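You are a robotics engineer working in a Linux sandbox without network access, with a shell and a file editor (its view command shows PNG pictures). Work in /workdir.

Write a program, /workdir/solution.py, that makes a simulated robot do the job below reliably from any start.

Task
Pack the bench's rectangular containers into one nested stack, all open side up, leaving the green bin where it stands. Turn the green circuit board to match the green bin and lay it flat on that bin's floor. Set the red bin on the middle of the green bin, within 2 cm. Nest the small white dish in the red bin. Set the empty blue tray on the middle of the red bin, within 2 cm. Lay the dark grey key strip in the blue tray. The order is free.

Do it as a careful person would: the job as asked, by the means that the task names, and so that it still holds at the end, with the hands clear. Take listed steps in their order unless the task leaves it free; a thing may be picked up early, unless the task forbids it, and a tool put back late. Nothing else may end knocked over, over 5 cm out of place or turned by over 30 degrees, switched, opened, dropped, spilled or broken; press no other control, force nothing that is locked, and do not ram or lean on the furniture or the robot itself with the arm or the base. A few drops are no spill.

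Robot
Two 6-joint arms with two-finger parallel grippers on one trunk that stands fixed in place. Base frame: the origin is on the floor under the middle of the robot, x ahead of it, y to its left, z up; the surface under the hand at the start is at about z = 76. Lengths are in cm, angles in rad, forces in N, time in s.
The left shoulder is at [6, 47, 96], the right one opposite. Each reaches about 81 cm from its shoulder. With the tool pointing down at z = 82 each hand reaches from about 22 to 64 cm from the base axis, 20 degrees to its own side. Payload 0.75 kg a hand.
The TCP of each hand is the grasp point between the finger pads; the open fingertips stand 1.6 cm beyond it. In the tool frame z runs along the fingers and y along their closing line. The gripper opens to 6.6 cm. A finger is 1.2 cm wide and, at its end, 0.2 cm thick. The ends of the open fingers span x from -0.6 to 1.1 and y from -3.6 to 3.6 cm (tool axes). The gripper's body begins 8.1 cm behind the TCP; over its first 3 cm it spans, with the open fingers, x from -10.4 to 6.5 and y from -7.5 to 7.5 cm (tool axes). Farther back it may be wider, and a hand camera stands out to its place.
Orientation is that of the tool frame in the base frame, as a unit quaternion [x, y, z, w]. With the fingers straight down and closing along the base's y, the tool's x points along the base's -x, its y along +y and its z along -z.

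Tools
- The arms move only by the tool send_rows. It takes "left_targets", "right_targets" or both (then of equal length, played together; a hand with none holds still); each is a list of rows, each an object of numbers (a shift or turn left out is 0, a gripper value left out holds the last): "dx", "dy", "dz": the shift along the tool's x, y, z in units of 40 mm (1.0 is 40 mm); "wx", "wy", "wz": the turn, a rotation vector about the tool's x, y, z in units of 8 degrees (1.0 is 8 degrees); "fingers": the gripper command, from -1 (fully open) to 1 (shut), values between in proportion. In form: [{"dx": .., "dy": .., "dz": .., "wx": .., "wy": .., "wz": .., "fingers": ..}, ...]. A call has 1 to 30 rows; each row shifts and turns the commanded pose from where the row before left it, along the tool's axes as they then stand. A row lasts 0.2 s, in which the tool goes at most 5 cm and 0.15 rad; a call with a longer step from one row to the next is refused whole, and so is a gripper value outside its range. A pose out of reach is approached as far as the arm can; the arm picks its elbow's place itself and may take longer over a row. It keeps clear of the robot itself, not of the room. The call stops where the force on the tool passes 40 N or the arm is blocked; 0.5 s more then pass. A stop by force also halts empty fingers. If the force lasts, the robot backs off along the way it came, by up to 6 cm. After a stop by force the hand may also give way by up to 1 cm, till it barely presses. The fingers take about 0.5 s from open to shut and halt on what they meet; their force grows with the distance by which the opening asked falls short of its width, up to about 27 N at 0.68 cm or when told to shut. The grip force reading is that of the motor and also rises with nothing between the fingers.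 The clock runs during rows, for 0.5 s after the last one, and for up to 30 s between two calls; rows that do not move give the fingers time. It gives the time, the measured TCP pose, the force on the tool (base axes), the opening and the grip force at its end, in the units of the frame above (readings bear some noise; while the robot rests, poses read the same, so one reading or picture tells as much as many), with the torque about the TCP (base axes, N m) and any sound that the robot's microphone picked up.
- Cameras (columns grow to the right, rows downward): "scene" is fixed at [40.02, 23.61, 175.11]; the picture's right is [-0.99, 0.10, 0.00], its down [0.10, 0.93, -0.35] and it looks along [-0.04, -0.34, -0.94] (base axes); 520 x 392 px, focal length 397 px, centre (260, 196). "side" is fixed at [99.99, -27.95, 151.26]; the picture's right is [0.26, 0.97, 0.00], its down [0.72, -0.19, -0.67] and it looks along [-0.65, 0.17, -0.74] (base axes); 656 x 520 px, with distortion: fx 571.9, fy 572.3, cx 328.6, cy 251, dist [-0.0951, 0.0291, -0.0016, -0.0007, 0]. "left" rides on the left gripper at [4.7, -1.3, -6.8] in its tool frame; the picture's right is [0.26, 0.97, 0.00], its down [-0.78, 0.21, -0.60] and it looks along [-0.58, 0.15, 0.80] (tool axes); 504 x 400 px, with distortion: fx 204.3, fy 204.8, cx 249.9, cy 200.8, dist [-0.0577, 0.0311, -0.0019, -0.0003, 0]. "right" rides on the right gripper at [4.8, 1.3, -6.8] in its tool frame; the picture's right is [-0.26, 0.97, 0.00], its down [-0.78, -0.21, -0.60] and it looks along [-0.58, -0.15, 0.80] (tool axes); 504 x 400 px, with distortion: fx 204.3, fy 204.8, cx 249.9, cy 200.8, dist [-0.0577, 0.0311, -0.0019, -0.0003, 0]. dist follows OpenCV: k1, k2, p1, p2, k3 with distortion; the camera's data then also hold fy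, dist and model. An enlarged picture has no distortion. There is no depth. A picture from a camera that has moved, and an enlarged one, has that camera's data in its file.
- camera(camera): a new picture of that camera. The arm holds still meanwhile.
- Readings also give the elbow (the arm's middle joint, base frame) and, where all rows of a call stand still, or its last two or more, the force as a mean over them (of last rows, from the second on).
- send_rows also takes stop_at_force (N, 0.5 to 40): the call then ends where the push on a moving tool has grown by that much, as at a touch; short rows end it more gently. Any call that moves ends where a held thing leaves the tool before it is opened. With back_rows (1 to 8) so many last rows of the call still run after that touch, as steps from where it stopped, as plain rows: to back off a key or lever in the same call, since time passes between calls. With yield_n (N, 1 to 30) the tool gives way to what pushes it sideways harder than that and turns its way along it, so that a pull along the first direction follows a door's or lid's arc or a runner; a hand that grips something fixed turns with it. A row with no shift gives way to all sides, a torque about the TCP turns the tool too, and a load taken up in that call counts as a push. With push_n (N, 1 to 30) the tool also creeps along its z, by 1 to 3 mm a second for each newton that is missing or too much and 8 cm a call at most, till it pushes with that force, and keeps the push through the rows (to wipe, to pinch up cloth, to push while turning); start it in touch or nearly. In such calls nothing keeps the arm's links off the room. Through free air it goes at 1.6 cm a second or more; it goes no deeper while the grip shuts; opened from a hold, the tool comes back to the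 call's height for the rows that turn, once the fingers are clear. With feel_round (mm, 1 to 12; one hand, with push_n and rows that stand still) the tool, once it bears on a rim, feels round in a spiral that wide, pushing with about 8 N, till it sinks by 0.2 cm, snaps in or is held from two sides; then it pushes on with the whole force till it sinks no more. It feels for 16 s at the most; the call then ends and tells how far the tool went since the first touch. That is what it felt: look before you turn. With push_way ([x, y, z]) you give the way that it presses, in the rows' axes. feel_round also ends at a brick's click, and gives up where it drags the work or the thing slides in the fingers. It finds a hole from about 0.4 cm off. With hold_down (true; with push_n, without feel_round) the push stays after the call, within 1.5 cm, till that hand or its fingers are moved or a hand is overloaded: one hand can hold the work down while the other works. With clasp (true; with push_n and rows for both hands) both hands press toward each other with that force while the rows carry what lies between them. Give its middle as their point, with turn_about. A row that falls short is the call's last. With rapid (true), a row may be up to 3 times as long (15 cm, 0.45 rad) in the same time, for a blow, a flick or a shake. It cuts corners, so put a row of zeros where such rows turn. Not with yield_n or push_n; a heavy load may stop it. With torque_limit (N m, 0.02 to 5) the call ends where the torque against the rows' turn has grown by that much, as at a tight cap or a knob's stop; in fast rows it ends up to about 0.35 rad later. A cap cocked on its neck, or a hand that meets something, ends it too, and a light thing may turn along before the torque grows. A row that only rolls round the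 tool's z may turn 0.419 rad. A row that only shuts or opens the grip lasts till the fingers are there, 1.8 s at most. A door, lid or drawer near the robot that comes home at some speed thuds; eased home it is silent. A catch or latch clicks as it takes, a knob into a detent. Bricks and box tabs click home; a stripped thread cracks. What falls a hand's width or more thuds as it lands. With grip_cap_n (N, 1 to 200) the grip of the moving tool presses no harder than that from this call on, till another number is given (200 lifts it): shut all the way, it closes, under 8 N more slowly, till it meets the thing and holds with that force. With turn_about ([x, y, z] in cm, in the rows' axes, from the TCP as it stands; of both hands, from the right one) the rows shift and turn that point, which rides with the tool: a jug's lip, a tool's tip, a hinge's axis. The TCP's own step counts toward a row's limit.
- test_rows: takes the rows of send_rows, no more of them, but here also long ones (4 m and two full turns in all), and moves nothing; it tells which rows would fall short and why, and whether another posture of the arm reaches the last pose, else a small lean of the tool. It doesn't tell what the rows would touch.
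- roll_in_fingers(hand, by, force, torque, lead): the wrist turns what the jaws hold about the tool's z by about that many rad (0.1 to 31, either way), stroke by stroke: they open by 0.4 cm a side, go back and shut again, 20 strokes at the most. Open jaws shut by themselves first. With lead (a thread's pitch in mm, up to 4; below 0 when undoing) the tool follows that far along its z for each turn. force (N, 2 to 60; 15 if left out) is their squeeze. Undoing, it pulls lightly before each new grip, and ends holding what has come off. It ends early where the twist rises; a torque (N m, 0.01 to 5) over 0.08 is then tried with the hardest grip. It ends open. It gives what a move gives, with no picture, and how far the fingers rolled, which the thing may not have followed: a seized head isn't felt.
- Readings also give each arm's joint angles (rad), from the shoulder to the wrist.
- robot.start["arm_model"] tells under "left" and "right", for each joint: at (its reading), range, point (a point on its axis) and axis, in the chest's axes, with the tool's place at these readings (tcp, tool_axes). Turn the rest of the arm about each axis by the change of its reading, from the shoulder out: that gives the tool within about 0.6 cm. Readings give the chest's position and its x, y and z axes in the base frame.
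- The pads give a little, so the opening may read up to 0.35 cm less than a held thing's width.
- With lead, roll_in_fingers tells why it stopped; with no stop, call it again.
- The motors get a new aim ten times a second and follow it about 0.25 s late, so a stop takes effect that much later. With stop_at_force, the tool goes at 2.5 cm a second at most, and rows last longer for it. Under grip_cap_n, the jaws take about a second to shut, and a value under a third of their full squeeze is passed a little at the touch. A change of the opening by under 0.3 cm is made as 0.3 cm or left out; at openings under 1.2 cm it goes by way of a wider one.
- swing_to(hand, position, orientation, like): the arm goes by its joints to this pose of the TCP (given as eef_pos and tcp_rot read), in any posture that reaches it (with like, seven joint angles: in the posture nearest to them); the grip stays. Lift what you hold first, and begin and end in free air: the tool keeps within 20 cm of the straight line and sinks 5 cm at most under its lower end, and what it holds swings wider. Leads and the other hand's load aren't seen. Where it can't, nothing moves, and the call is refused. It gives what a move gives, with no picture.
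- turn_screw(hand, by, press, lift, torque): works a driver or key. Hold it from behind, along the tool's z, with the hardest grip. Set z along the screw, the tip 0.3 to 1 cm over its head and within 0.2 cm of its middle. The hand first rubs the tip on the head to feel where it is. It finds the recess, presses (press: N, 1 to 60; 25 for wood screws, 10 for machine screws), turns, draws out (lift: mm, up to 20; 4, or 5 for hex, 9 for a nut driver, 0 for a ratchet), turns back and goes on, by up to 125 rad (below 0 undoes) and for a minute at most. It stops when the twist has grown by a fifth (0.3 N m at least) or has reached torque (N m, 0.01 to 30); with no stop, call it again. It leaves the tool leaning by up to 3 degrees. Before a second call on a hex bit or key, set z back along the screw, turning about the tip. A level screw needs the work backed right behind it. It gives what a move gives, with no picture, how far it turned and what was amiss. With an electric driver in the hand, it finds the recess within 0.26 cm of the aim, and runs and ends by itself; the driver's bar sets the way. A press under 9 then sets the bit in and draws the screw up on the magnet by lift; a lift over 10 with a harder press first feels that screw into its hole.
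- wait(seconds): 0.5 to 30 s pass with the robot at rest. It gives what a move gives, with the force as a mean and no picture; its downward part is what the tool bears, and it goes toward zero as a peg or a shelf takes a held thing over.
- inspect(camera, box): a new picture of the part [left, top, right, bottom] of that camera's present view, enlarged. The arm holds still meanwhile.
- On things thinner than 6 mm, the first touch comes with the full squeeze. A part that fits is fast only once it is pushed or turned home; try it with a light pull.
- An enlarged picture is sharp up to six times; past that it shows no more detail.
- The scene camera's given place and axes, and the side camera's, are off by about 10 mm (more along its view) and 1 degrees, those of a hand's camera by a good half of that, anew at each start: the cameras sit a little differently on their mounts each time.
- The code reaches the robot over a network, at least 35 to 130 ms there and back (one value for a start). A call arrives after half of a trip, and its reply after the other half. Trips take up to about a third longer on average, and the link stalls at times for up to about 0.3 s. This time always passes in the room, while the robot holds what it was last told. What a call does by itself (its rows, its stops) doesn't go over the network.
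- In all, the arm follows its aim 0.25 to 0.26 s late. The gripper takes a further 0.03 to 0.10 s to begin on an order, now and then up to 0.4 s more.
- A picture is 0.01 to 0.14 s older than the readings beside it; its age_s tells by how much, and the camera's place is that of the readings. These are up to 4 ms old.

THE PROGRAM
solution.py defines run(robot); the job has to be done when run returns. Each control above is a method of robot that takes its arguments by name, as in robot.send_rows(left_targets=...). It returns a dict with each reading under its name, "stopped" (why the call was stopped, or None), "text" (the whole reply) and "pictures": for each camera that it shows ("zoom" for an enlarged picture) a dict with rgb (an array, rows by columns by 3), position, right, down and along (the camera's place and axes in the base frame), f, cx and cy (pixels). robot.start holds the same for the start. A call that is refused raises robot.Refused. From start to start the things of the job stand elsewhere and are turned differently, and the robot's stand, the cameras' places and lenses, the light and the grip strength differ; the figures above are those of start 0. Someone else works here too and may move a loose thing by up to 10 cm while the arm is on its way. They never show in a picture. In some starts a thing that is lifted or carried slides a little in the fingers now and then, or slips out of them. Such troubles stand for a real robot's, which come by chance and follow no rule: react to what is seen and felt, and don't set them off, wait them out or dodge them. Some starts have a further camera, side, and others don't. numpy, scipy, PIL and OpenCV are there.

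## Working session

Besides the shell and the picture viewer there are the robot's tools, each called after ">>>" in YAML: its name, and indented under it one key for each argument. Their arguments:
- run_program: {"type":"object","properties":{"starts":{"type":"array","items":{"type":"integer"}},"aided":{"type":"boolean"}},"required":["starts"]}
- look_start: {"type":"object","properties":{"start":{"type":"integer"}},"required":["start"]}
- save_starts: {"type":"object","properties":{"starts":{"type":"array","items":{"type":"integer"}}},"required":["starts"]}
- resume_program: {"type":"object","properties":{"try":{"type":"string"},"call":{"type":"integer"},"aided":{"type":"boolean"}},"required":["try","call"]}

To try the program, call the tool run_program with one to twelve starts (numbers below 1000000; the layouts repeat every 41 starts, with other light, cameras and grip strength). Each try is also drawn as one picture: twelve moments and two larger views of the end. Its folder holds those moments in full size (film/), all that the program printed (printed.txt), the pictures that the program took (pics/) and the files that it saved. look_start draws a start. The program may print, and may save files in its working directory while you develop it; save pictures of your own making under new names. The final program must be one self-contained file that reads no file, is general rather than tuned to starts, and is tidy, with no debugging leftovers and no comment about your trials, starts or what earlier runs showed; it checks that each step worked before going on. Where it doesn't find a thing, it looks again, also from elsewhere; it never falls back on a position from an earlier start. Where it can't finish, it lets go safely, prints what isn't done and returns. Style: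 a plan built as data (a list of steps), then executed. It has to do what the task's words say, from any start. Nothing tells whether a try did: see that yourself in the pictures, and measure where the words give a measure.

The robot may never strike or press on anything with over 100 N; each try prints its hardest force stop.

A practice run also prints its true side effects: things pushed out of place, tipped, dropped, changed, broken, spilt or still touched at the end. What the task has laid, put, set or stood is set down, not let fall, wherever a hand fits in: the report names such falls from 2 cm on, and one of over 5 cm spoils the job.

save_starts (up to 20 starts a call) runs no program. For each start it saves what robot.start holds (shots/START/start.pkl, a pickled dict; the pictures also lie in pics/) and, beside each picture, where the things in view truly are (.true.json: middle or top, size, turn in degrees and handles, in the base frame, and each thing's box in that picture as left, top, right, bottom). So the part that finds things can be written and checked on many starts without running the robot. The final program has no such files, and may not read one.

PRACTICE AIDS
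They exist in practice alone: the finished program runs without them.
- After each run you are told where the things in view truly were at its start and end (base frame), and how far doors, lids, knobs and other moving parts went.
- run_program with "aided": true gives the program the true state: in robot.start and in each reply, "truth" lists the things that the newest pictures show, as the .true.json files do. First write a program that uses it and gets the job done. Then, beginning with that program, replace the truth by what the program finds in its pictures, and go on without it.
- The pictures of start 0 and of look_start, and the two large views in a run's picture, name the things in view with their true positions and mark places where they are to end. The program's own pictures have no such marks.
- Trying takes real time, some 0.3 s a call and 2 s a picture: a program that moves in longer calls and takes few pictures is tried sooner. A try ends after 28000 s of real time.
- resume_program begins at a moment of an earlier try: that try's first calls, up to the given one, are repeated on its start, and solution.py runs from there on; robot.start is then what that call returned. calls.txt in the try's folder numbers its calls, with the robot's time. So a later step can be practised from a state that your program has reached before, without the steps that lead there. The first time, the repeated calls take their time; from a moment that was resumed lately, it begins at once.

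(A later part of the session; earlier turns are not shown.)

```bash
cd /workdir/dev; cat build.sh; wc -l parts/*; cat parts/10_geometry.py parts/20_shapes.py
```

```text
#!/bin/bash
cat /workdir/dev/parts/*.py > /workdir/dev/prog.py
  128 parts/10_geometry.py
  176 parts/20_shapes.py
  173 parts/30_vision.py
  252 parts/40_world.py
  107 parts/50_arm.py
  272 parts/60_planner.py
  308 parts/70_job.py
 1416 total
import copy
import itertools
from collections import Counter, namedtuple

import cv2
import numpy as np
from scipy.spatial.transform import Rotation

# ---------------------------------------------------------------- geometry (cm, rad)

UP = np.array([0.0, 0.0, 1.0])
DEG = np.pi / 180


def turn(axis, angle):
    """Rotation matrices about a coordinate axis, for one angle or an array of them."""
    c, s = np.cos(angle), np.sin(angle)
    i, j = (axis + 1) % 3, (axis + 2) % 3
    R = np.zeros(np.shape(angle) + (3, 3))
    R[..., axis, axis] = 1
    R[..., i, i], R[..., i, j], R[..., j, i], R[..., j, j] = c, -s, s, c
    return R


def frame(R=np.eye(3), p=(0, 0, 0)):
    M = np.eye(4)
    M[:3, :3], M[:3, 3] = R, p
    return M


def flat(p, yaw=0.0):
    return frame(turn(2, yaw), p)


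def inverse(M):
    return frame(M[:3, :3].T, -M[:3, :3].T @ M[:3, 3])


def apply(M, points):
    return points @ M[:3, :3].T + M[:3, 3]


def nudge(M, d):
    """M shifted by d[:3] and turned about its own origin by the rotation vector d[3:]."""
    return frame(Rotation.from_rotvec(d[3:]).as_matrix() @ M[:3, :3], M[:3, 3] + d[:3])


def offset(A, B):
    """The nudge that takes B to A."""
    return np.r_[A[:3, 3] - B[:3, 3], Rotation.from_matrix(A[:3, :3] @ B[:3, :3].T).as_rotvec()]


def agree(A, B, distance, degrees):
    d = offset(A, B)
    return np.linalg.norm(d[:3]) < distance and np.linalg.norm(d[3:]) < degrees * DEG


def shifted(M, d):
    return frame(M[:3, :3], M[:3, 3] + d)


def yaw_of(M):
    return np.arctan2(M[..., 1, 0], M[..., 0, 0])


def tilt_of(M):
    return np.arccos(np.clip(M[2, 2], -1, 1))


def wrap(angle, period=2 * np.pi):
    return (angle + period / 2) % period - period / 2


def unit(v):
    return v / np.maximum(np.linalg.norm(v, axis=-1, keepdims=True), 1e-9)


def ramp(x, zero, one):
    return np.clip((x - zero) / (one - zero), 0, 1)


def grid(*axes):
    return np.stack(np.meshgrid(*axes, indexing="ij"), -1).reshape(-1, len(axes)).astype(float)


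# ---------------------------------------------------------------- the arms' build

SHOULDER = {"left": np.array([6.0, 47.0, 96.0]), "right": np.array([6.0, -47.0, 96.0])}
OTHER = {"left": "right", "right": "left"}
UPPER_ARM, FOREARM, HAND, ELBOW_OFFSET = 30.594, 30.0, 19.98, 0.1974
FULL_OPENING = 6.6
TIP = 1.6


def skeleton(side, q):
    """Elbow, wrist and tool pose at the joint angles q."""
    waist = turn(2, q[0])
    elbow = SHOULDER[side] + waist @ turn(1, q[1] + ELBOW_OFFSET)[:, 2] * UPPER_ARM
    forearm = waist @ turn(1, q[1] + q[2])
    wrist = elbow + forearm[:, 2] * FOREARM
    R = forearm @ turn(2, q[3]) @ turn(1, q[4]) @ turn(2, q[5])
    return elbow, wrist, frame(R, wrist + R[:, 2] * HAND)


def forward(side, q):
    return skeleton(side, q)[2]


def joints_for(side, M):
    """Joint angles for one tool pose or an array of them; out of reach the elbow comes out straight."""
    R = M[..., :3, :3]
    w = M[..., :3, 3] - HAND * R[..., 2] - SHOULDER[side]
    waist, out = np.arctan2(w[..., 1], w[..., 0]), np.hypot(w[..., 0], w[..., 1])
    cosine = (out ** 2 + w[..., 2] ** 2 - UPPER_ARM ** 2 - FOREARM ** 2) / (2 * UPPER_ARM * FOREARM)
    bend = np.arccos(np.clip(cosine, -1, 1))
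    lift = np.arctan2(out, w[..., 2]) - np.arctan2(FOREARM * np.sin(bend), UPPER_ARM + FOREARM * np.cos(bend))
    W = np.swapaxes(turn(2, waist) @ turn(1, lift + bend), -1, -2) @ R
    return np.stack([waist, lift - ELBOW_OFFSET, bend + ELBOW_OFFSET, np.arctan2(W[..., 1, 2], W[..., 0, 2]),
                     np.arccos(np.clip(W[..., 2, 2], -1, 1)), np.arctan2(W[..., 2, 1], -W[..., 2, 0])], -1)


def finger_corners(sign, opening, heights):
    """Corners of one finger's cross-sections at these heights above its tip, in the tool frame."""
    h = np.asarray(heights, float)
    back, front = -0.1 - 0.42 * h, 0.85 + 0.22 * h + 0.25 * np.maximum(h - 4.5, 0)
    inner, outer = opening / 2 + 0.06 * h, opening / 2 + np.minimum(0.2 + 0.42 * h, 3.0)
    return np.concatenate([np.c_[x, sign * y, TIP - h] for x in (back, front) for y in (inner, outer)])


# ---------------------------------------------------------------- what the things look like


def hsv(rgb):
    out = cv2.cvtColor(np.ascontiguousarray(rgb, np.float32) / 255, cv2.COLOR_RGB2HSV)
    return out[..., 0], out[..., 1], out[..., 2]


def coloured(hue, half_width, saturation):
    def match(rgb):
        h, s, v = hsv(rgb)
        return (ramp(np.abs(wrap(h - hue, 360)), 1.5 * half_width, half_width)
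                * ramp(s, 0.6 * saturation, saturation) * ramp(v, 0.08, 0.16))
    return match


def pale(rgb):
    _, s, v = hsv(rgb)
    return ramp(s, 0.42, 0.28) * ramp(v, 0.25, 0.42)


def slate(rgb):
    _, s, v = hsv(rgb)
    return ramp(v, 0.62, 0.48) * ramp(v, 0.08, 0.14) * ramp(s, 0.62, 0.48) * ramp(rgb[..., 2] - rgb[..., :2].max(-1), -8, 3)


def black(rgb):
    return ramp(rgb.max(-1), 85, 60) * ramp(np.ptp(rgb, axis=-1), 32, 20)


def anything(rgb):
    return np.ones(rgb.shape[:-1], np.float32)


def polygon(corners, z, step=0.4):
    """Points along a counter-clockwise outline, with their outward normals."""
    corners = np.c_[corners, np.full(len(corners), z)]
    points, normals = [], []
    for a, b in zip(corners, np.roll(corners, -1, 0)):
        n = max(1, round(np.linalg.norm(b - a) / step))
        points += [a + (b - a) * (i + 0.5) / n for i in range(n)]
        normals += [unit(np.cross(b - a, UP))] * n
    return np.array(points), np.array(normals)


def rounded(length, width, radius, z):
    arcs = [np.array([sx * (length / 2 - radius), sy * (width / 2 - radius)]) + radius * np.array([np.cos(a), np.sin(a)])
            for k, (sx, sy) in enumerate([(1, 1), (-1, 1), (-1, -1), (1, -1)])
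            for a in (k + np.linspace(0, 1, 4)) * np.pi / 2]
    return polygon(arcs, z)


def level(points, normals, kind, colour):
    """A group of level edges: points, tangents, outward normals, how they show, and the colour within."""
    return points, np.cross(UP, normals), normals, kind, colour


def patch(x0, x1, y0, y1, step=0.3):
    return grid(np.arange(x0, x1 + 1e-6, step), np.arange(y0, y1 + 1e-6, step), [0])


class Shape:
    """A thing in its own frame: x along its length, the origin under its middle.

    outline and patches (points, colour, weight) make the template that is searched for at the height
    face; edges() gives what is then fitted.
    """
    period = np.pi
    wall = None

    def hides(self, eye, points):
        return np.zeros(len(points), bool)


class Box(Shape):
    wall, floor = 0.2, 0.4

    def __init__(self, size, colour):
        self.size, self.colour, self.face = np.array(size), colour, size[2]
        self.outline = P, N = rounded(size[0], size[1], 0.8, 0)
        self.patches = [(np.r_[P - 0.6 * N, 0.5 * P], colour, 0.6), (P + 0.8 * N, colour, -0.4)]

    def edges(self, eye):
        (P, N), rim = self.outline, self.size[2] * UP
        facing = np.sum(unit(eye - P) * N, 1)
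        near, plain = facing > 0, facing > 0.15
        groups = [level(P[~near] + rim - 0.02 * N[~near], N[~near], "step", self.colour),
                  level(P[near] + 0.12 * (UP - N[near]), N[near], "step", self.colour),
                  level(P[plain] + rim - 0.1 * N[plain], N[plain], "ridge", self.colour)]
        heights = np.arange(0.4, self.size[2] - 0.2, 0.4)[:, None]
        for i in np.nonzero(near != np.roll(near, 1))[0]:
            i = i if near[i] else i - 1
            ones = np.ones_like(heights)
            groups.append((P[i] + heights * UP, ones * UP, ones * unit(np.cross(UP, eye - P[i])) *
                           np.sign(np.cross(UP, eye - P[i]) @ P[i]), "step", self.colour))
        return groups

    def hides(self, eye, points):
        """Which points lie behind a wall or the floor, as seen from eye."""
        half, ray = self.size * [0.5, 0.5, 1], points - eye
        ray = np.where(np.abs(ray) < 1e-9, 1e-9, ray)
        a, b = (half * [-1, -1, 0] + 0.5 * UP - eye) / ray, (half - eye) / ray
        enter, leave = np.minimum(a, b), np.maximum(a, b).min(1)
        first = np.where(enter.argmax(1) == 2, leave, enter.max(1))
        return (enter.max(1) < leave) & (first > 0) & (first < 1 - 0.3 / np.linalg.norm(ray, axis=1))


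class Dish(Box):
    """Pale on a pale mat: it shows by its bright rim against its shaded inside."""

    def __init__(self, size):
        super().__init__(size, pale)
        P, N = self.outline
        self.outline = P - 0.15 * N, N
        self.patches = [(np.r_[P - 0.6 * N, 0.5 * P], pale, 1.0)]

    def edges(self, eye):
        P, N = self.outline
        return [level(P - 0.08 * N + self.size[2] * UP, -N, "bright", pale)]


class Strip(Shape):
    size, face = np.array([13.1, 1.6, 0.9]), 0.85

    def __init__(self):
        self.outline = P, N = polygon(np.array([(1, 1), (-1, 1), (-1, -1), (1, -1)]) * self.size[:2] / 2, 0, 0.3)
        self.patches = [(patch(-6.3, 6.3, -0.45, 0.45), slate, 0.7), (P + 0.6 * N, slate, -0.7)]

    def edges(self, eye):
        P, N = self.outline
        plain = np.abs(np.abs(P[:, 0]) - 2.3) > 0.4
        z = np.where(np.sum((eye - P) * N, 1) > 0, 0.6, 0.9)
        return [level((P + z[:, None] * UP)[plain], N[plain], "dark", slate)]


class Board(Shape):
    size, face, period = np.array([14.8, 5.9, 1.1]), 0.52, 2 * np.pi
    CORNERS = [(7.4, 2.95), (-7.4, 2.95), (-7.4, 0.85), (-4.88, 0.85), (-4.88, -2.3), (-4.2, -2.95), (4.75, -2.95),
               (5.4, -2.3), (5.4, 0.85), (7.4, 0.85)]
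    LABEL = [(2.32, 0.5), (-2.71, 0.5), (-2.71, -0.68), (2.32, -0.68)]
    HOLES = [(-6.8, 1.98), (7.0, 1.98), (-2.25, 2.63), (2.4, 2.63), (-2.25, 1.18), (2.4, 1.18), (-3.49, -1.46),
             (0.22, -1.46), (3.81, -1.46)]

    def __init__(self):
        self.border, self.label = polygon(self.CORNERS, self.face, 0.5), polygon(self.LABEL, self.face, 0.25)
        self.outline = tuple(np.r_[a, b] for a, b in zip(self.border, self.label))
        self.patches = [(patch(-2.5, 2.1, -0.4, 0.2), pale, 0.6), (self.label[0] + 0.7 * self.label[1], pale, -0.6),
                        (patch(4.5, 5.4, -1.7, -0.5), CONNECTOR, 0.6), (patch(-4, 3.5, -2.4, 2.4), CONNECTOR, -0.6),
                        (self.border[0] - 0.6 * self.border[1], LACQUER, 0.4)]

    def edges(self, eye):
        holes = np.c_[self.HOLES, np.full(len(self.HOLES), self.face)]
        return [level(*self.label, "bright", pale), level(*self.border, "ridge", anything),
                level(np.repeat(holes, 4, 0), np.tile([[1.0, 0, 0], [0, 1, 0]], (2 * len(holes), 1)), "spot", anything)]


class Fingers(Shape):
    """The outline of the wide open fingers' ends, in the tool frame."""

    def edges(self, eye):
        groups, ones = [], np.ones((14, 1))
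        for s in (-1, 1):
            inner, outer = s * (FULL_OPENING / 2 - 0.045), s * (FULL_OPENING / 2 + 0.2)
            for start, way, length, out in [((-0.1, inner, TIP), (1, 0, 0), 0.8, (0, -s, 0.3)),
                                            ((-0.107, inner, TIP), (-0.341, s * 0.09, -1), 3.0, (0, -s, 0)),
                                            ((0.853, outer, TIP), (0.214, s * 0.403, -1), 3.0, (1, s, 0))]:
                groups.append((start + np.linspace(0.15, length, 14)[:, None] * way, ones * way, ones * out, "step", black))
        return groups


CONNECTOR, LACQUER, MAT = coloured(15, 28, 0.4), coloured(150, 25, 0.25), coloured(138, 25, 0.22)
SHAPES = {"green bin": Box((18, 11, 6), coloured(135, 22, 0.3)), "red bin": Box((18, 11, 6), coloured(0, 18, 0.4)),
          "blue tray": Box((16, 10.5, 2.2), coloured(217, 14, 0.33)), "white dish": Dish((8.5, 6, 1.8)),
          "key strip": Strip(), "circuit board": Board()}
```

```bash
cd /workdir/dev; cat parts/30_vision.py parts/40_world.py
```

```text
# ---------------------------------------------------------------- finding things in a picture


class View:
    """A picture with its camera; pose is where the camera is believed to be, covered what the robot hides."""

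    def __init__(self, camera, picture):
        self.camera = camera
        axes = Rotation.from_matrix(np.c_[picture["right"], picture["down"], picture["along"]]).as_matrix()
        self.read = self.pose = frame(axes, picture["position"])
        self.rgb = cv2.GaussianBlur(picture["rgb"].astype(np.float32), (0, 0), 0.6)
        self.f = np.array([picture["f"], picture.get("fy", picture["f"])])
        self.centre = np.array([picture["cx"], picture["cy"]]) - 0.5
        self.dist = picture.get("dist", np.zeros(5))
        self.size = np.array(self.rgb.shape[1::-1])
        self.covered = np.zeros(self.rgb.shape[:2], np.float32)

    def depth(self, points):
        return np.maximum((points - self.pose[:3, 3]) @ self.pose[:3, 2], 1e-3)

    def pixels(self, points):
        xy = np.clip((points - self.pose[:3, 3]) @ self.pose[:3, :2] / self.depth(points)[..., None], -2.5, 2.5)
        x, y = xy[..., 0], xy[..., 1]
        (k1, k2, p1, p2), r2 = self.dist[:4], x * x + y * y
        g = 1 + k1 * r2 + k2 * r2 * r2
        return np.stack([x * g + 2 * p1 * x * y + p2 * (r2 + 2 * x * x),
                         y * g + p1 * (r2 + 2 * y * y) + 2 * p2 * x * y], -1) * self.f + self.centre

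    def colours(self, uv):
        return cv2.remap(self.rgb, uv.astype(np.float32), None, cv2.INTER_LINEAR, borderMode=cv2.BORDER_REPLICATE)

    def shows(self, uv):
        """Whether a two-dimensional array of pixels lies in the picture and clear of the robot."""
        return cv2.remap(self.covered, uv.astype(np.float32), None, cv2.INTER_LINEAR, borderValue=1) < 0.1

    def cover(self, points, margin):
        """Marks the hull of these points, widened by margin pixels, as hidden."""
        points = points[self.depth(points) > 0.5]
        if len(points) > 2:
            hull = cv2.convexHull(self.pixels(points).round().astype(np.int32))
            cv2.fillConvexPoly(self.covered, hull, 1)
            cv2.polylines(self.covered, [hull], True, 1, 2 * margin + 1)


def search(view, shape, guess, span, swing, count):
    """The count best (score, pose) within span (x, y) and swing of guess, in the plane of guess."""
    fine, cell = 0.1, 0.3
    radius = int(np.hypot(*shape.size[:2]) / 2 / cell) + 5
    cells = np.ceil(np.array(span) / cell).astype(int)
    xs, ys = [np.arange(-3 * (n + radius) - 1, 3 * (n + radius) + 2) * fine for n in cells]
    uv = view.pixels(apply(guess, grid(xs, ys, [shape.face]))).reshape(len(xs), len(ys), 2)
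    rgb = view.colours(uv)
    shown = cv2.erode(view.shows(uv).astype(np.float32), np.ones((5, 5)))

    gx, gy = (cv2.Sobel(rgb, cv2.CV_32F, *order, scale=1 / 8) for order in ((0, 1), (1, 0)))
    xx, yy, xy = (gx * gx).sum(2), (gy * gy).sum(2), (gx * gy).sum(2)
    energy = xx + yy + 3.0 ** 2
    colours = list(dict.fromkeys(colour for _, colour, _ in shape.patches))
    maps = np.dstack([(xx - yy) / energy, 2 * xy / energy] + [colour(rgb) for colour in colours]) * shown[..., None]
    maps = np.ascontiguousarray(cv2.GaussianBlur(maps.astype(np.float32), (0, 0), 1.8)[1::3, 1::3])

    step = 0.45 / np.hypot(*shape.size[:2]) * 2
    yaws = np.arange(-np.ceil(min(swing, shape.period / 2) / step), np.ceil(min(swing, shape.period / 2) / step) + 1) * step
    scores = []
    for yaw in yaws:
        R = turn(2, yaw)
        template = np.zeros((2 * radius + 1, 2 * radius + 1, maps.shape[2]), np.float32)
        P, N = (a @ R.T for a in shape.outline)
        layers = [(P, 0, N[:, 0] ** 2 - N[:, 1] ** 2), (P, 1, 2 * N[:, 0] * N[:, 1])]
        layers += [(points @ R.T, 2 + colours.index(colour), weight) for points, colour, weight in shape.patches]
        for points, channel, weight in layers:
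            i, j = (np.round(points[:, :2] / cell).astype(int) + radius).T
            np.add.at(template[..., channel], (i, j), weight / len(points))
        scores.append(cv2.matchTemplate(maps, template, cv2.TM_CCORR))
    scores, found = np.array(scores), []
    for _ in range(count):
        k, i, j = np.unravel_index(scores.argmax(), scores.shape)
        found.append((scores[k, i, j], guess @ flat([(i - cells[0]) * cell, (j - cells[1]) * cell, 0], yaws[k])))
        scores[np.abs(wrap(yaws - yaws[k], shape.period)) < 0.3, max(i - 5, 0):i + 6, max(j - 5, 0):j + 6] = -1
    return found


def edge_response(kind, colour, profiles):
    """Along colour profiles that run outward across an edge: how strong the edge is, and how well it fits."""
    def at(values, k):
        return values[:, 8 + k:values.shape[1] - 8 + k]

    match, grey = colour(profiles), profiles.sum(2) / 1.7
    if kind == "step":
        within, beyond = np.minimum(at(match, -4), at(match, -7)), np.minimum(at(match, 4), at(match, 7))
        return np.linalg.norm(at(profiles, 1) - at(profiles, -1), axis=2), within * (1 - 0.8 * beyond)
    grey = -grey if kind in ("dark", "spot") else grey
    if kind in ("bright", "dark"):
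        tint = (kind == "dark") * np.maximum(np.ptp(at(profiles, 1), axis=2) - np.ptp(at(profiles, -1), axis=2), 0)
        return np.maximum(at(grey, -1) - at(grey, 1) + tint, 0), at(match, -3)
    stands_out = at(grey, 0) > np.maximum(at(grey, -5), at(grey, 5))
    return (stands_out * np.maximum(at(grey, 0) - (at(grey, -4) + at(grey, 4)) / 2, 0),
            np.minimum(at(match, -5), at(match, 5)))


def measure_edges(view, shape, pose, reach, blockers):
    """For the shape's visible edge points: the point, where it shows, the direction across it, pixels per step,
    a weight, and the number of its flank (even on the ends). Also the share of the points that is in view.
    reach is in steps of about half a pixel."""
    rows, total = [], 0
    for group, (P, T, N, kind, colour) in enumerate(shape.edges(apply(inverse(pose), view.pose[:3, 3]))):
        total += len(P)
        if not len(P):
            continue
        X = apply(pose, P)
        uv = view.pixels(X)
        along = unit(view.pixels(apply(pose, P + 0.05 * T)) - uv)
        across = along[:, ::-1] * [1, -1]
        across *= np.where(np.sum(across * (view.pixels(apply(pose, P + 0.05 * N)) - uv), 1) < 0, -1, 1)[:, None]
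        keep = view.shows(uv[None])[0]
        for other, M in blockers:
            keep &= ~other.hides(apply(inverse(M), view.pose[:3, 3]), apply(inverse(M), X))
        if not keep.any():
            continue
        P, N, X, uv, along, across = (a[keep] for a in (P, N, X, uv, along, across))
        step = np.clip(0.045 * view.f[0] / view.depth(X), 0.5, 2.0)[:, None]
        steps = np.arange(-reach - 8, reach + 9)
        line = uv[:, None] + steps[None, :, None] * (step * across)[:, None]
        profiles = sum(view.colours(line + k * (step * along)[:, None]) for k in (-1.5, 0, 1.5)) / 3
        strength, fits = edge_response(kind, colour, profiles)
        peak = np.zeros_like(strength)
        peak[:, 1:-1] = (strength[:, 1:-1] >= strength[:, :-2]) & (strength[:, 1:-1] > strength[:, 2:])
        weight = peak * fits * strength / (strength + 10) * view.shows(line[:, 8:-8])
        j = np.clip((weight * np.exp(-0.5 * (steps[8:-8] / reach) ** 2)).argmax(1), 1, 2 * reach - 1)
        i = np.arange(len(j))
        a, b, c = strength[i, j - 1], strength[i, j], strength[i, j + 1]
        at = steps[8 + j] + 0.5 * np.clip((a - c) / np.minimum(a - 2 * b + c, -1e-6), -1, 1)
        flank = 4 * group + np.round(np.arctan2(N[:, 1], N[:, 0]) / (np.pi / 2)) % 4
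        rows.append(np.c_[P, uv + at[:, None] * step * across, across, step, weight[i, j], flank])
    rows = np.vstack(rows) if rows else np.zeros((0, 10))
    return rows, len(rows) / total


class Match:
    """The pose that fits a shape's edges best, starting from start and held to prior by its covariance.

    support is high only where both the ends and the sides are found; surprise tells how far prior was off.
    """

    def __init__(self, view, shape, start, prior, covariance, blockers=(), reaches=(14, 9, 6, 4)):
        pose, stiffness = start, np.linalg.inv(covariance)
        self.support, self.information = 0.0, np.zeros((6, 6))
        for reach in reaches:
            rows, self.visible = measure_edges(view, shape, pose, reach, blockers)
            if len(rows) < 8:
                self.support = 0.0
                break
            P, seen, across, step, weight = rows[:, :3], rows[:, 3:5], rows[:, 5:7], rows[:, 7], rows[:, 8]
            flanks = rows[:, 9] == np.unique(rows[:, 9])[:, None]
            for cut in np.maximum(reach * np.array([1.0, 0.8, 0.6, 0.45]), 2.5):
                X = apply(pose, P)
                uv = view.pixels(X)
                miss = np.sum((seen - uv) * across, 1) / step
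                G = np.stack([np.sum((view.pixels(X + 0.01 * e) - uv) * across, 1) / step / 0.01 for e in np.eye(3)], 1)
                J = np.c_[G, np.cross(X - pose[:3, 3], G)]
                w = weight * np.clip(1 - (miss / cut) ** 2, 0, 1) ** 2
                shared = flanks * w  # blur and shadows shift all points of a flank alike
                weighted = 0.25 * (J.T * w - (shared @ J).T @ (shared / (shared.sum(1, keepdims=True) + 4)))
                self.information = weighted @ J
                pull = weighted @ miss - stiffness @ offset(pose, prior)
                pose = nudge(pose, np.linalg.solve(self.information + stiffness, pull))
            ends = rows[:, 9] % 2 == 0
            self.support = np.sqrt(np.prod([(w[k].sum() + 4 * w.mean()) / (k.sum() + 4) for k in (ends, ~ends)]))
            self.rows, self.weights = rows, w
        self.pose = pose
        self.surprise = offset(pose, prior) @ stiffness @ offset(pose, prior)


# ---------------------------------------------------------------- what is believed about the robot and the things

BENCH = 76.0
FINGERS = Fingers()
SEEN, FOUND, PLAIN = 0.27, 0.42, 0.52  # support that confirms a belief, that founds a new one, that leaves no doubt

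Region = namedtuple("Region", "pose span swing covariance odds")
Find = namedtuple("Find", "merit match pose covariance")


def spread(shift, height, tilt, yaw):
    return np.diag([shift, shift, height, tilt * DEG, tilt * DEG, yaw * DEG]) ** 2


def tool_reading(reply, side):
    return frame(Rotation.from_quat(reply[side + "_tcp_rot"]).as_matrix(), reply[side + "_eef_pos"])


def joint_reading(reply, side):
    signs = [-1, 1, 1, -1, 1, -1] if side == "left" else 1
    return np.array(reply[side + "_joint angles"])[[0, 1, 3, 4, 5, 6]] * signs


class World:
    """A Kalman filter over the scene camera's error, each arm's errors (six joint offsets, a shift of its base,
    its camera's mount) and the pose of each thing, which is kept in the tool frame while a hand holds it."""

    def __init__(self, start):
        arm = np.r_[np.array([0.9, 0.7, 0.9, 4, 2.5, 3]) * DEG, 0.6, 0.6, 0.6, 0.5, 0.5, 0.6, np.full(3, 0.4 * DEG)]
        sigmas = {"scene": np.r_[1.2, 1.2, 1.8, np.full(3, DEG)], "left": arm, "right": arm}
        sigmas.update({name: np.ones(6) for name in SHAPES})
        ends = np.cumsum([len(s) for s in sigmas.values()])
        self.slot = {key: np.arange(end - len(s), end) for (key, s), end in zip(sigmas.items(), ends)}
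        self.x, self.P = np.zeros(ends[-1]), np.diag(np.concatenate(list(sigmas.values())) ** 2)
        self.mount = {side: inverse(tool_reading(start, side)) @ View(side, start["pictures"][side]).read for side in SHOULDER}
        self.q = {side: joint_reading(start, side) for side in SHOULDER}
        self.opening = {side: start[side + "_width"] for side in SHOULDER}
        self.anchor, self.holder, self.lost_at = {}, dict.fromkeys(SHAPES), {}

    def tool(self, side, x=None, q=None):
        """Where the tool truly is, at the present joint readings or at q."""
        error = (self.x if x is None else x)[self.slot[side]]
        return shifted(forward(side, (self.q[side] if q is None else q) + error[:6]), error[6:9])

    def joints_to_reach(self, side, poses):
        """The joint readings at which the tool truly stands at these poses."""
        error, poses = self.x[self.slot[side]], poses.copy()
        poses[..., :3, 3] -= error[6:9]
        return joints_for(side, poses) - error[:6]

    def camera(self, view, x=None):
        error = (self.x if x is None else x)[self.slot[view.camera]]
        if view.camera == "scene":
            return nudge(view.read, error)
        return self.tool(view.camera, x) @ nudge(self.mount[view.camera], error[9:])

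    def pose(self, name, x=None):
        if name in SHOULDER:
            return self.tool(name, x)
        M = nudge(self.anchor[name], (self.x if x is None else x)[self.slot[name]])
        return self.tool(self.holder[name], x) @ M if self.holder[name] else M

    def put(self, name, pose, covariance, holder=None):
        """Forgets what was known of a thing and starts again from this pose."""
        k = self.slot[name]
        self.x[k], self.P[k], self.P[:, k] = 0, 0, 0
        self.P[np.ix_(k, k)] = covariance
        self.anchor[name], self.holder[name] = inverse(self.tool(holder)) @ pose if holder else pose, holder

    def loosen(self, name, covariance):
        k = self.slot[name]
        self.P[np.ix_(k, k)] += covariance

    def forget(self, name):
        if name in self.anchor:
            self.lost_at[name], self.holder[name] = self.pose(name)[:3, 3], None
            del self.anchor[name]

    def held_by(self, side):
        return [name for name in self.anchor if self.holder[name] == side]

    def within(self, name, container):
        """A thing's pose in a container's frame."""
        return inverse(self.pose(container)) @ self.pose(name)

    def load_of(self, container):
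        """The things that lie in a container or on it."""
        shape, load = SHAPES[container], []
        for name in self.anchor:
            at = self.within(name, container)[:3, 3]
            if shape.wall and name != container and np.all(np.abs(at[:2]) < shape.size[:2] / 2) and at[2] > -0.3 \
                    and (at[2] > 1.5 or SHAPES[name].size[0] < shape.size[0]) and self.holder[name] == self.holder[container]:
                load.append(name)
        return load

    def is_covered(self, name):
        return any(SHAPES[other].wall and at[2] > 3 and np.hypot(*at[:2]) < 6
                   for other in self.anchor for at in [self.within(other, name)[:3, 3]])

    def moved_arm(self, side, q):
        """Takes a new joint reading; the arm's errors drift a little with its posture."""
        k = self.slot[side][:9]
        drift = np.r_[np.array([0.04, 0.04, 0.06, 0.15, 0.15, 0.15]) * DEG, 0.04, 0.04, 0.04]
        self.P[k, k] += drift ** 2 * min(np.abs(q - self.q[side]).max() / 0.5, 1)
        self.q[side] = q

    def open_view(self, camera, picture):
        view = View(camera, picture)
        if camera in SHOULDER:
            self.moved_arm(camera, joints_for(camera, view.read @ inverse(self.mount[camera])))
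        self.cover_robot(view)
        return view

    def cover_robot(self, view):
        view.pose = self.camera(view)
        view.covered[:] = 0
        cube = grid(*[[-1, 1]] * 3)
        for side, shoulder in SHOULDER.items():
            tool, (elbow, wrist, _) = self.tool(side), skeleton(side, self.q[side])
            for sign, heights in itertools.product((-1, 1), ([0, 4.5], [4.5, 6.5, 7.5, 8.5, 9.5])):
                view.cover(apply(tool, finger_corners(sign, self.opening[side], heights)), 4)
            if side != view.camera:
                view.cover(apply(tool, grid([-10.4, 6.5], [-3, 3], [-6, -14])), 2)
                view.cover(apply(tool, grid([-4, 3], [-8, 8], [-6.5, -15])), 2)
                for a, b in ((shoulder, elbow), (elbow, wrist), (wrist, wrist + 8 * tool[:3, 2])):
                    view.cover(np.r_[a + 3 * cube, b + 3 * cube], 2)

    def relative(self, view, name):
        """Where the thing should show (in the base frame, the camera taken as fixed), how that changes with the
        state, and its covariance."""
        view.pose, prior = self.camera(view), self.pose(name)
        H = np.zeros((6, len(self.x)))
        for i in np.concatenate([self.slot[key] for key in {view.camera, name, self.holder.get(name) or name}]):
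            x = self.x.copy()
            x[i] += 1e-4
            H[:, i] = offset(view.pose @ inverse(self.camera(view, x)) @ self.pose(name, x), prior) / 1e-4
        return prior, H, H @ self.P @ H.T + spread(0.02, 0.02, 0.1, 0.1)

    def blockers(self, name):
        return [(SHAPES[other], self.pose(other)) for other in self.anchor if other != name and SHAPES[other].wall]

    def absorb(self, view, name, match):
        """Updates the state by a match, made in a view whose pose is still the one it was matched with."""
        prior, H, S = self.relative(view, name)
        gain = self.P @ H.T @ np.linalg.inv(S)
        after = np.linalg.inv(np.linalg.inv(S) + match.information)
        A, floor = match.information, np.linalg.inv(spread(0.03, 0.04, 0.25, 0.15))
        kept = np.linalg.inv(np.linalg.inv(S) + A - A @ np.linalg.solve(A + floor, A))
        wanted = kept @ (np.eye(6) - A @ np.linalg.inv(A + floor)) @ np.linalg.solve(after, offset(match.pose, prior))
        in_camera = inverse(view.pose) @ nudge(prior, wanted)
        for _ in range(2):
            self.x += gain @ offset(view.pose @ in_camera, view.pose @ inverse(self.camera(view)) @ self.pose(name))
        self.P -= gain @ (S - kept) @ gain.T
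        view.pose = self.camera(view)

    def see_fingers(self, view):
        """Finds how a hand's camera sits on its mount, from the open fingers in its picture."""
        prior, _, S = self.relative(view, view.camera)
        starts = [shifted(prior, view.pose[:3, :3] @ d) for d in grid([-0.8, 0, 0.8], [-0.8, 0, 0.8], [0])]
        covered, view.covered = view.covered, np.zeros_like(view.covered)
        best = max((Match(view, FINGERS, start, prior, S, reaches=(24, 14, 8, 4)) for start in starts),
                   key=lambda m: m.support)
        view.covered = covered
        if best.support < 0.55 or best.surprise > 30:
            return False
        self.absorb(view, view.camera, best)
        self.cover_robot(view)
        return True

    def match(self, view, name):
        """The best match of a thing that is consistent with what is believed."""
        shape, (prior, _, S) = SHAPES[name], self.relative(view, name)
        span, swing = 3 * np.sqrt(max(S[0, 0], S[1, 1])), 3 * np.sqrt(S[5, 5])
        starts = [prior]
        if span > 0.6:
            starts += [pose for _, pose in search(view, shape, prior, (span + 0.5, span + 0.5), swing, 2)]
        matches = [Match(view, shape, start, prior, S, self.blockers(name)) for start in starts]
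        return max(matches, key=lambda m: m.support - 0.004 * m.surprise)


    def resting_places(self, name, middle, span):
        """Where near middle a thing may lie level: on the bench, on a container's floor or on its rim."""
        shape = SHAPES[name]
        sunk = 0.5 * (middle[1] > -15 and isinstance(shape, Board))
        regions = [Region(flat([*middle[:2], BENCH - sunk]), span, np.pi, spread(2, 0.25 + 0.3 * sunk, 1, 5), 0)]
        for other in self.anchor:
            below, M = SHAPES[other], self.pose(other)
            if below.wall and other != name and not self.holder[other] and np.all(np.abs(M[:2, 3] - middle[:2]) < np.add(span, 10)):
                heights = [(below.size[2], -0.03)] + [(below.floor, 0.03)] * bool(np.all(shape.size[:2] < below.size[:2] - 1))
                regions += [Region(M @ flat([0, 0, z]), below.size[:2] / 2, np.pi, spread(2, 0.25, 1, 5), odds) for z, odds in heights]
        return regions

    def leaning_places(self, middle, span):
        """Where near middle a thing may lie aslant."""
        point = [*middle[:2], (BENCH + 2 + middle[2]) / 2]
        slopes = [np.eye(3)] + [turn(2, way) @ turn(1, 24 * DEG) for way in np.arange(6) * 60 * DEG]
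        return [Region(frame(R, point), np.minimum(span, 7), np.pi, spread(2, 3, 10, 8), -0.12) for R in slopes]

    def places_in_hand(self, name):
        """How a held thing may sit after sliding or swivelling between the pads."""
        tool = self.tool(self.holder[name])
        pads = shifted(tool, tool[:3, :3] @ [0.4, 0, 1])
        return [Region(pads @ frame(turn(1, angle * DEG)) @ inverse(pads) @ self.pose(name), (5, 5), 0.3,
                       spread(1, 0.7, 7, 7), -0.002 * abs(angle)) for angle in (0, -13, 13, -27, 27)]

    def seek(self, view, name, regions):
        """The finds of a thing in these regions, the best first, whatever was believed of it."""
        shape, trial, finds = SHAPES[name], copy.deepcopy(self), []
        view.pose = self.camera(view)
        for region in regions:
            for score, pose in search(view, shape, region.pose, region.span, region.swing, 5 if max(region.span) > 20 else 2):
                trial.put(name, pose, region.covariance, self.holder[name])
                prior, _, S = trial.relative(view, name)
                match = Match(view, shape, prior, prior, S, self.blockers(name))
                if match.visible > 0.25:
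                    finds.append(Find(match.support + 0.5 * score + region.odds - 0.004 * match.surprise, match, pose,
                                      region.covariance))
        return sorted(finds, key=lambda find: -find.merit)

    def relocate(self, view, name, middle, span, rival=0.0):
        """Searches the view for a thing near middle, and believes a find that is clearly better than rival."""
        finds = self.seek(view, name, self.places_in_hand(name) if self.holder[name] else self.resting_places(name, middle, span))
        if not self.holder[name] and rival < SEEN and not (finds and finds[0].match.support > PLAIN):
            finds = finds[:1] + self.seek(view, name, self.leaning_places(middle, span))[:1]
        best = max(finds, key=lambda find: find.merit, default=None)
        if best is None or best.match.support < max(FOUND, rival + 0.15):
            return False
        load = {thing: self.within(thing, name) for thing in (self.load_of(name) if name in self.anchor else [])}
        self.put(name, best.pose, best.covariance, self.holder[name])
        self.absorb(view, name, best.match)
        for thing, at in load.items():
            self.put(thing, self.pose(name) @ at, spread(0.5, 0.3, 2, 5), self.holder[thing])
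        return True

    def take_in(self, view, watch=()):
        """Updates the beliefs by all that the view shows. For each thing that should show: whether it does.
        The things in watch are searched for nearby if they do not show plainly where they were."""
        if view.camera in SHOULDER and self.opening[view.camera] > FULL_OPENING - 0.1:
            self.see_fingers(view)
        shown = {name: measure_edges(view, SHAPES[name], self.pose(name), 2, self.blockers(name))[1] for name in self.anchor}
        seen = {}
        for name in sorted((name for name in shown if shown[name] > 0.12), key=lambda name: -shown[name] * SHAPES[name].size[1]):
            match = self.match(view, name)
            support = match.support * (match.surprise < 30)
            if name in watch and support < PLAIN and self.relocate(view, name, self.pose(name)[:3, 3], (12, 12), support):
                seen[name] = True
            else:
                seen[name] = bool(support > SEEN)
                if seen[name]:
                    self.absorb(view, name, match)
        return seen
```

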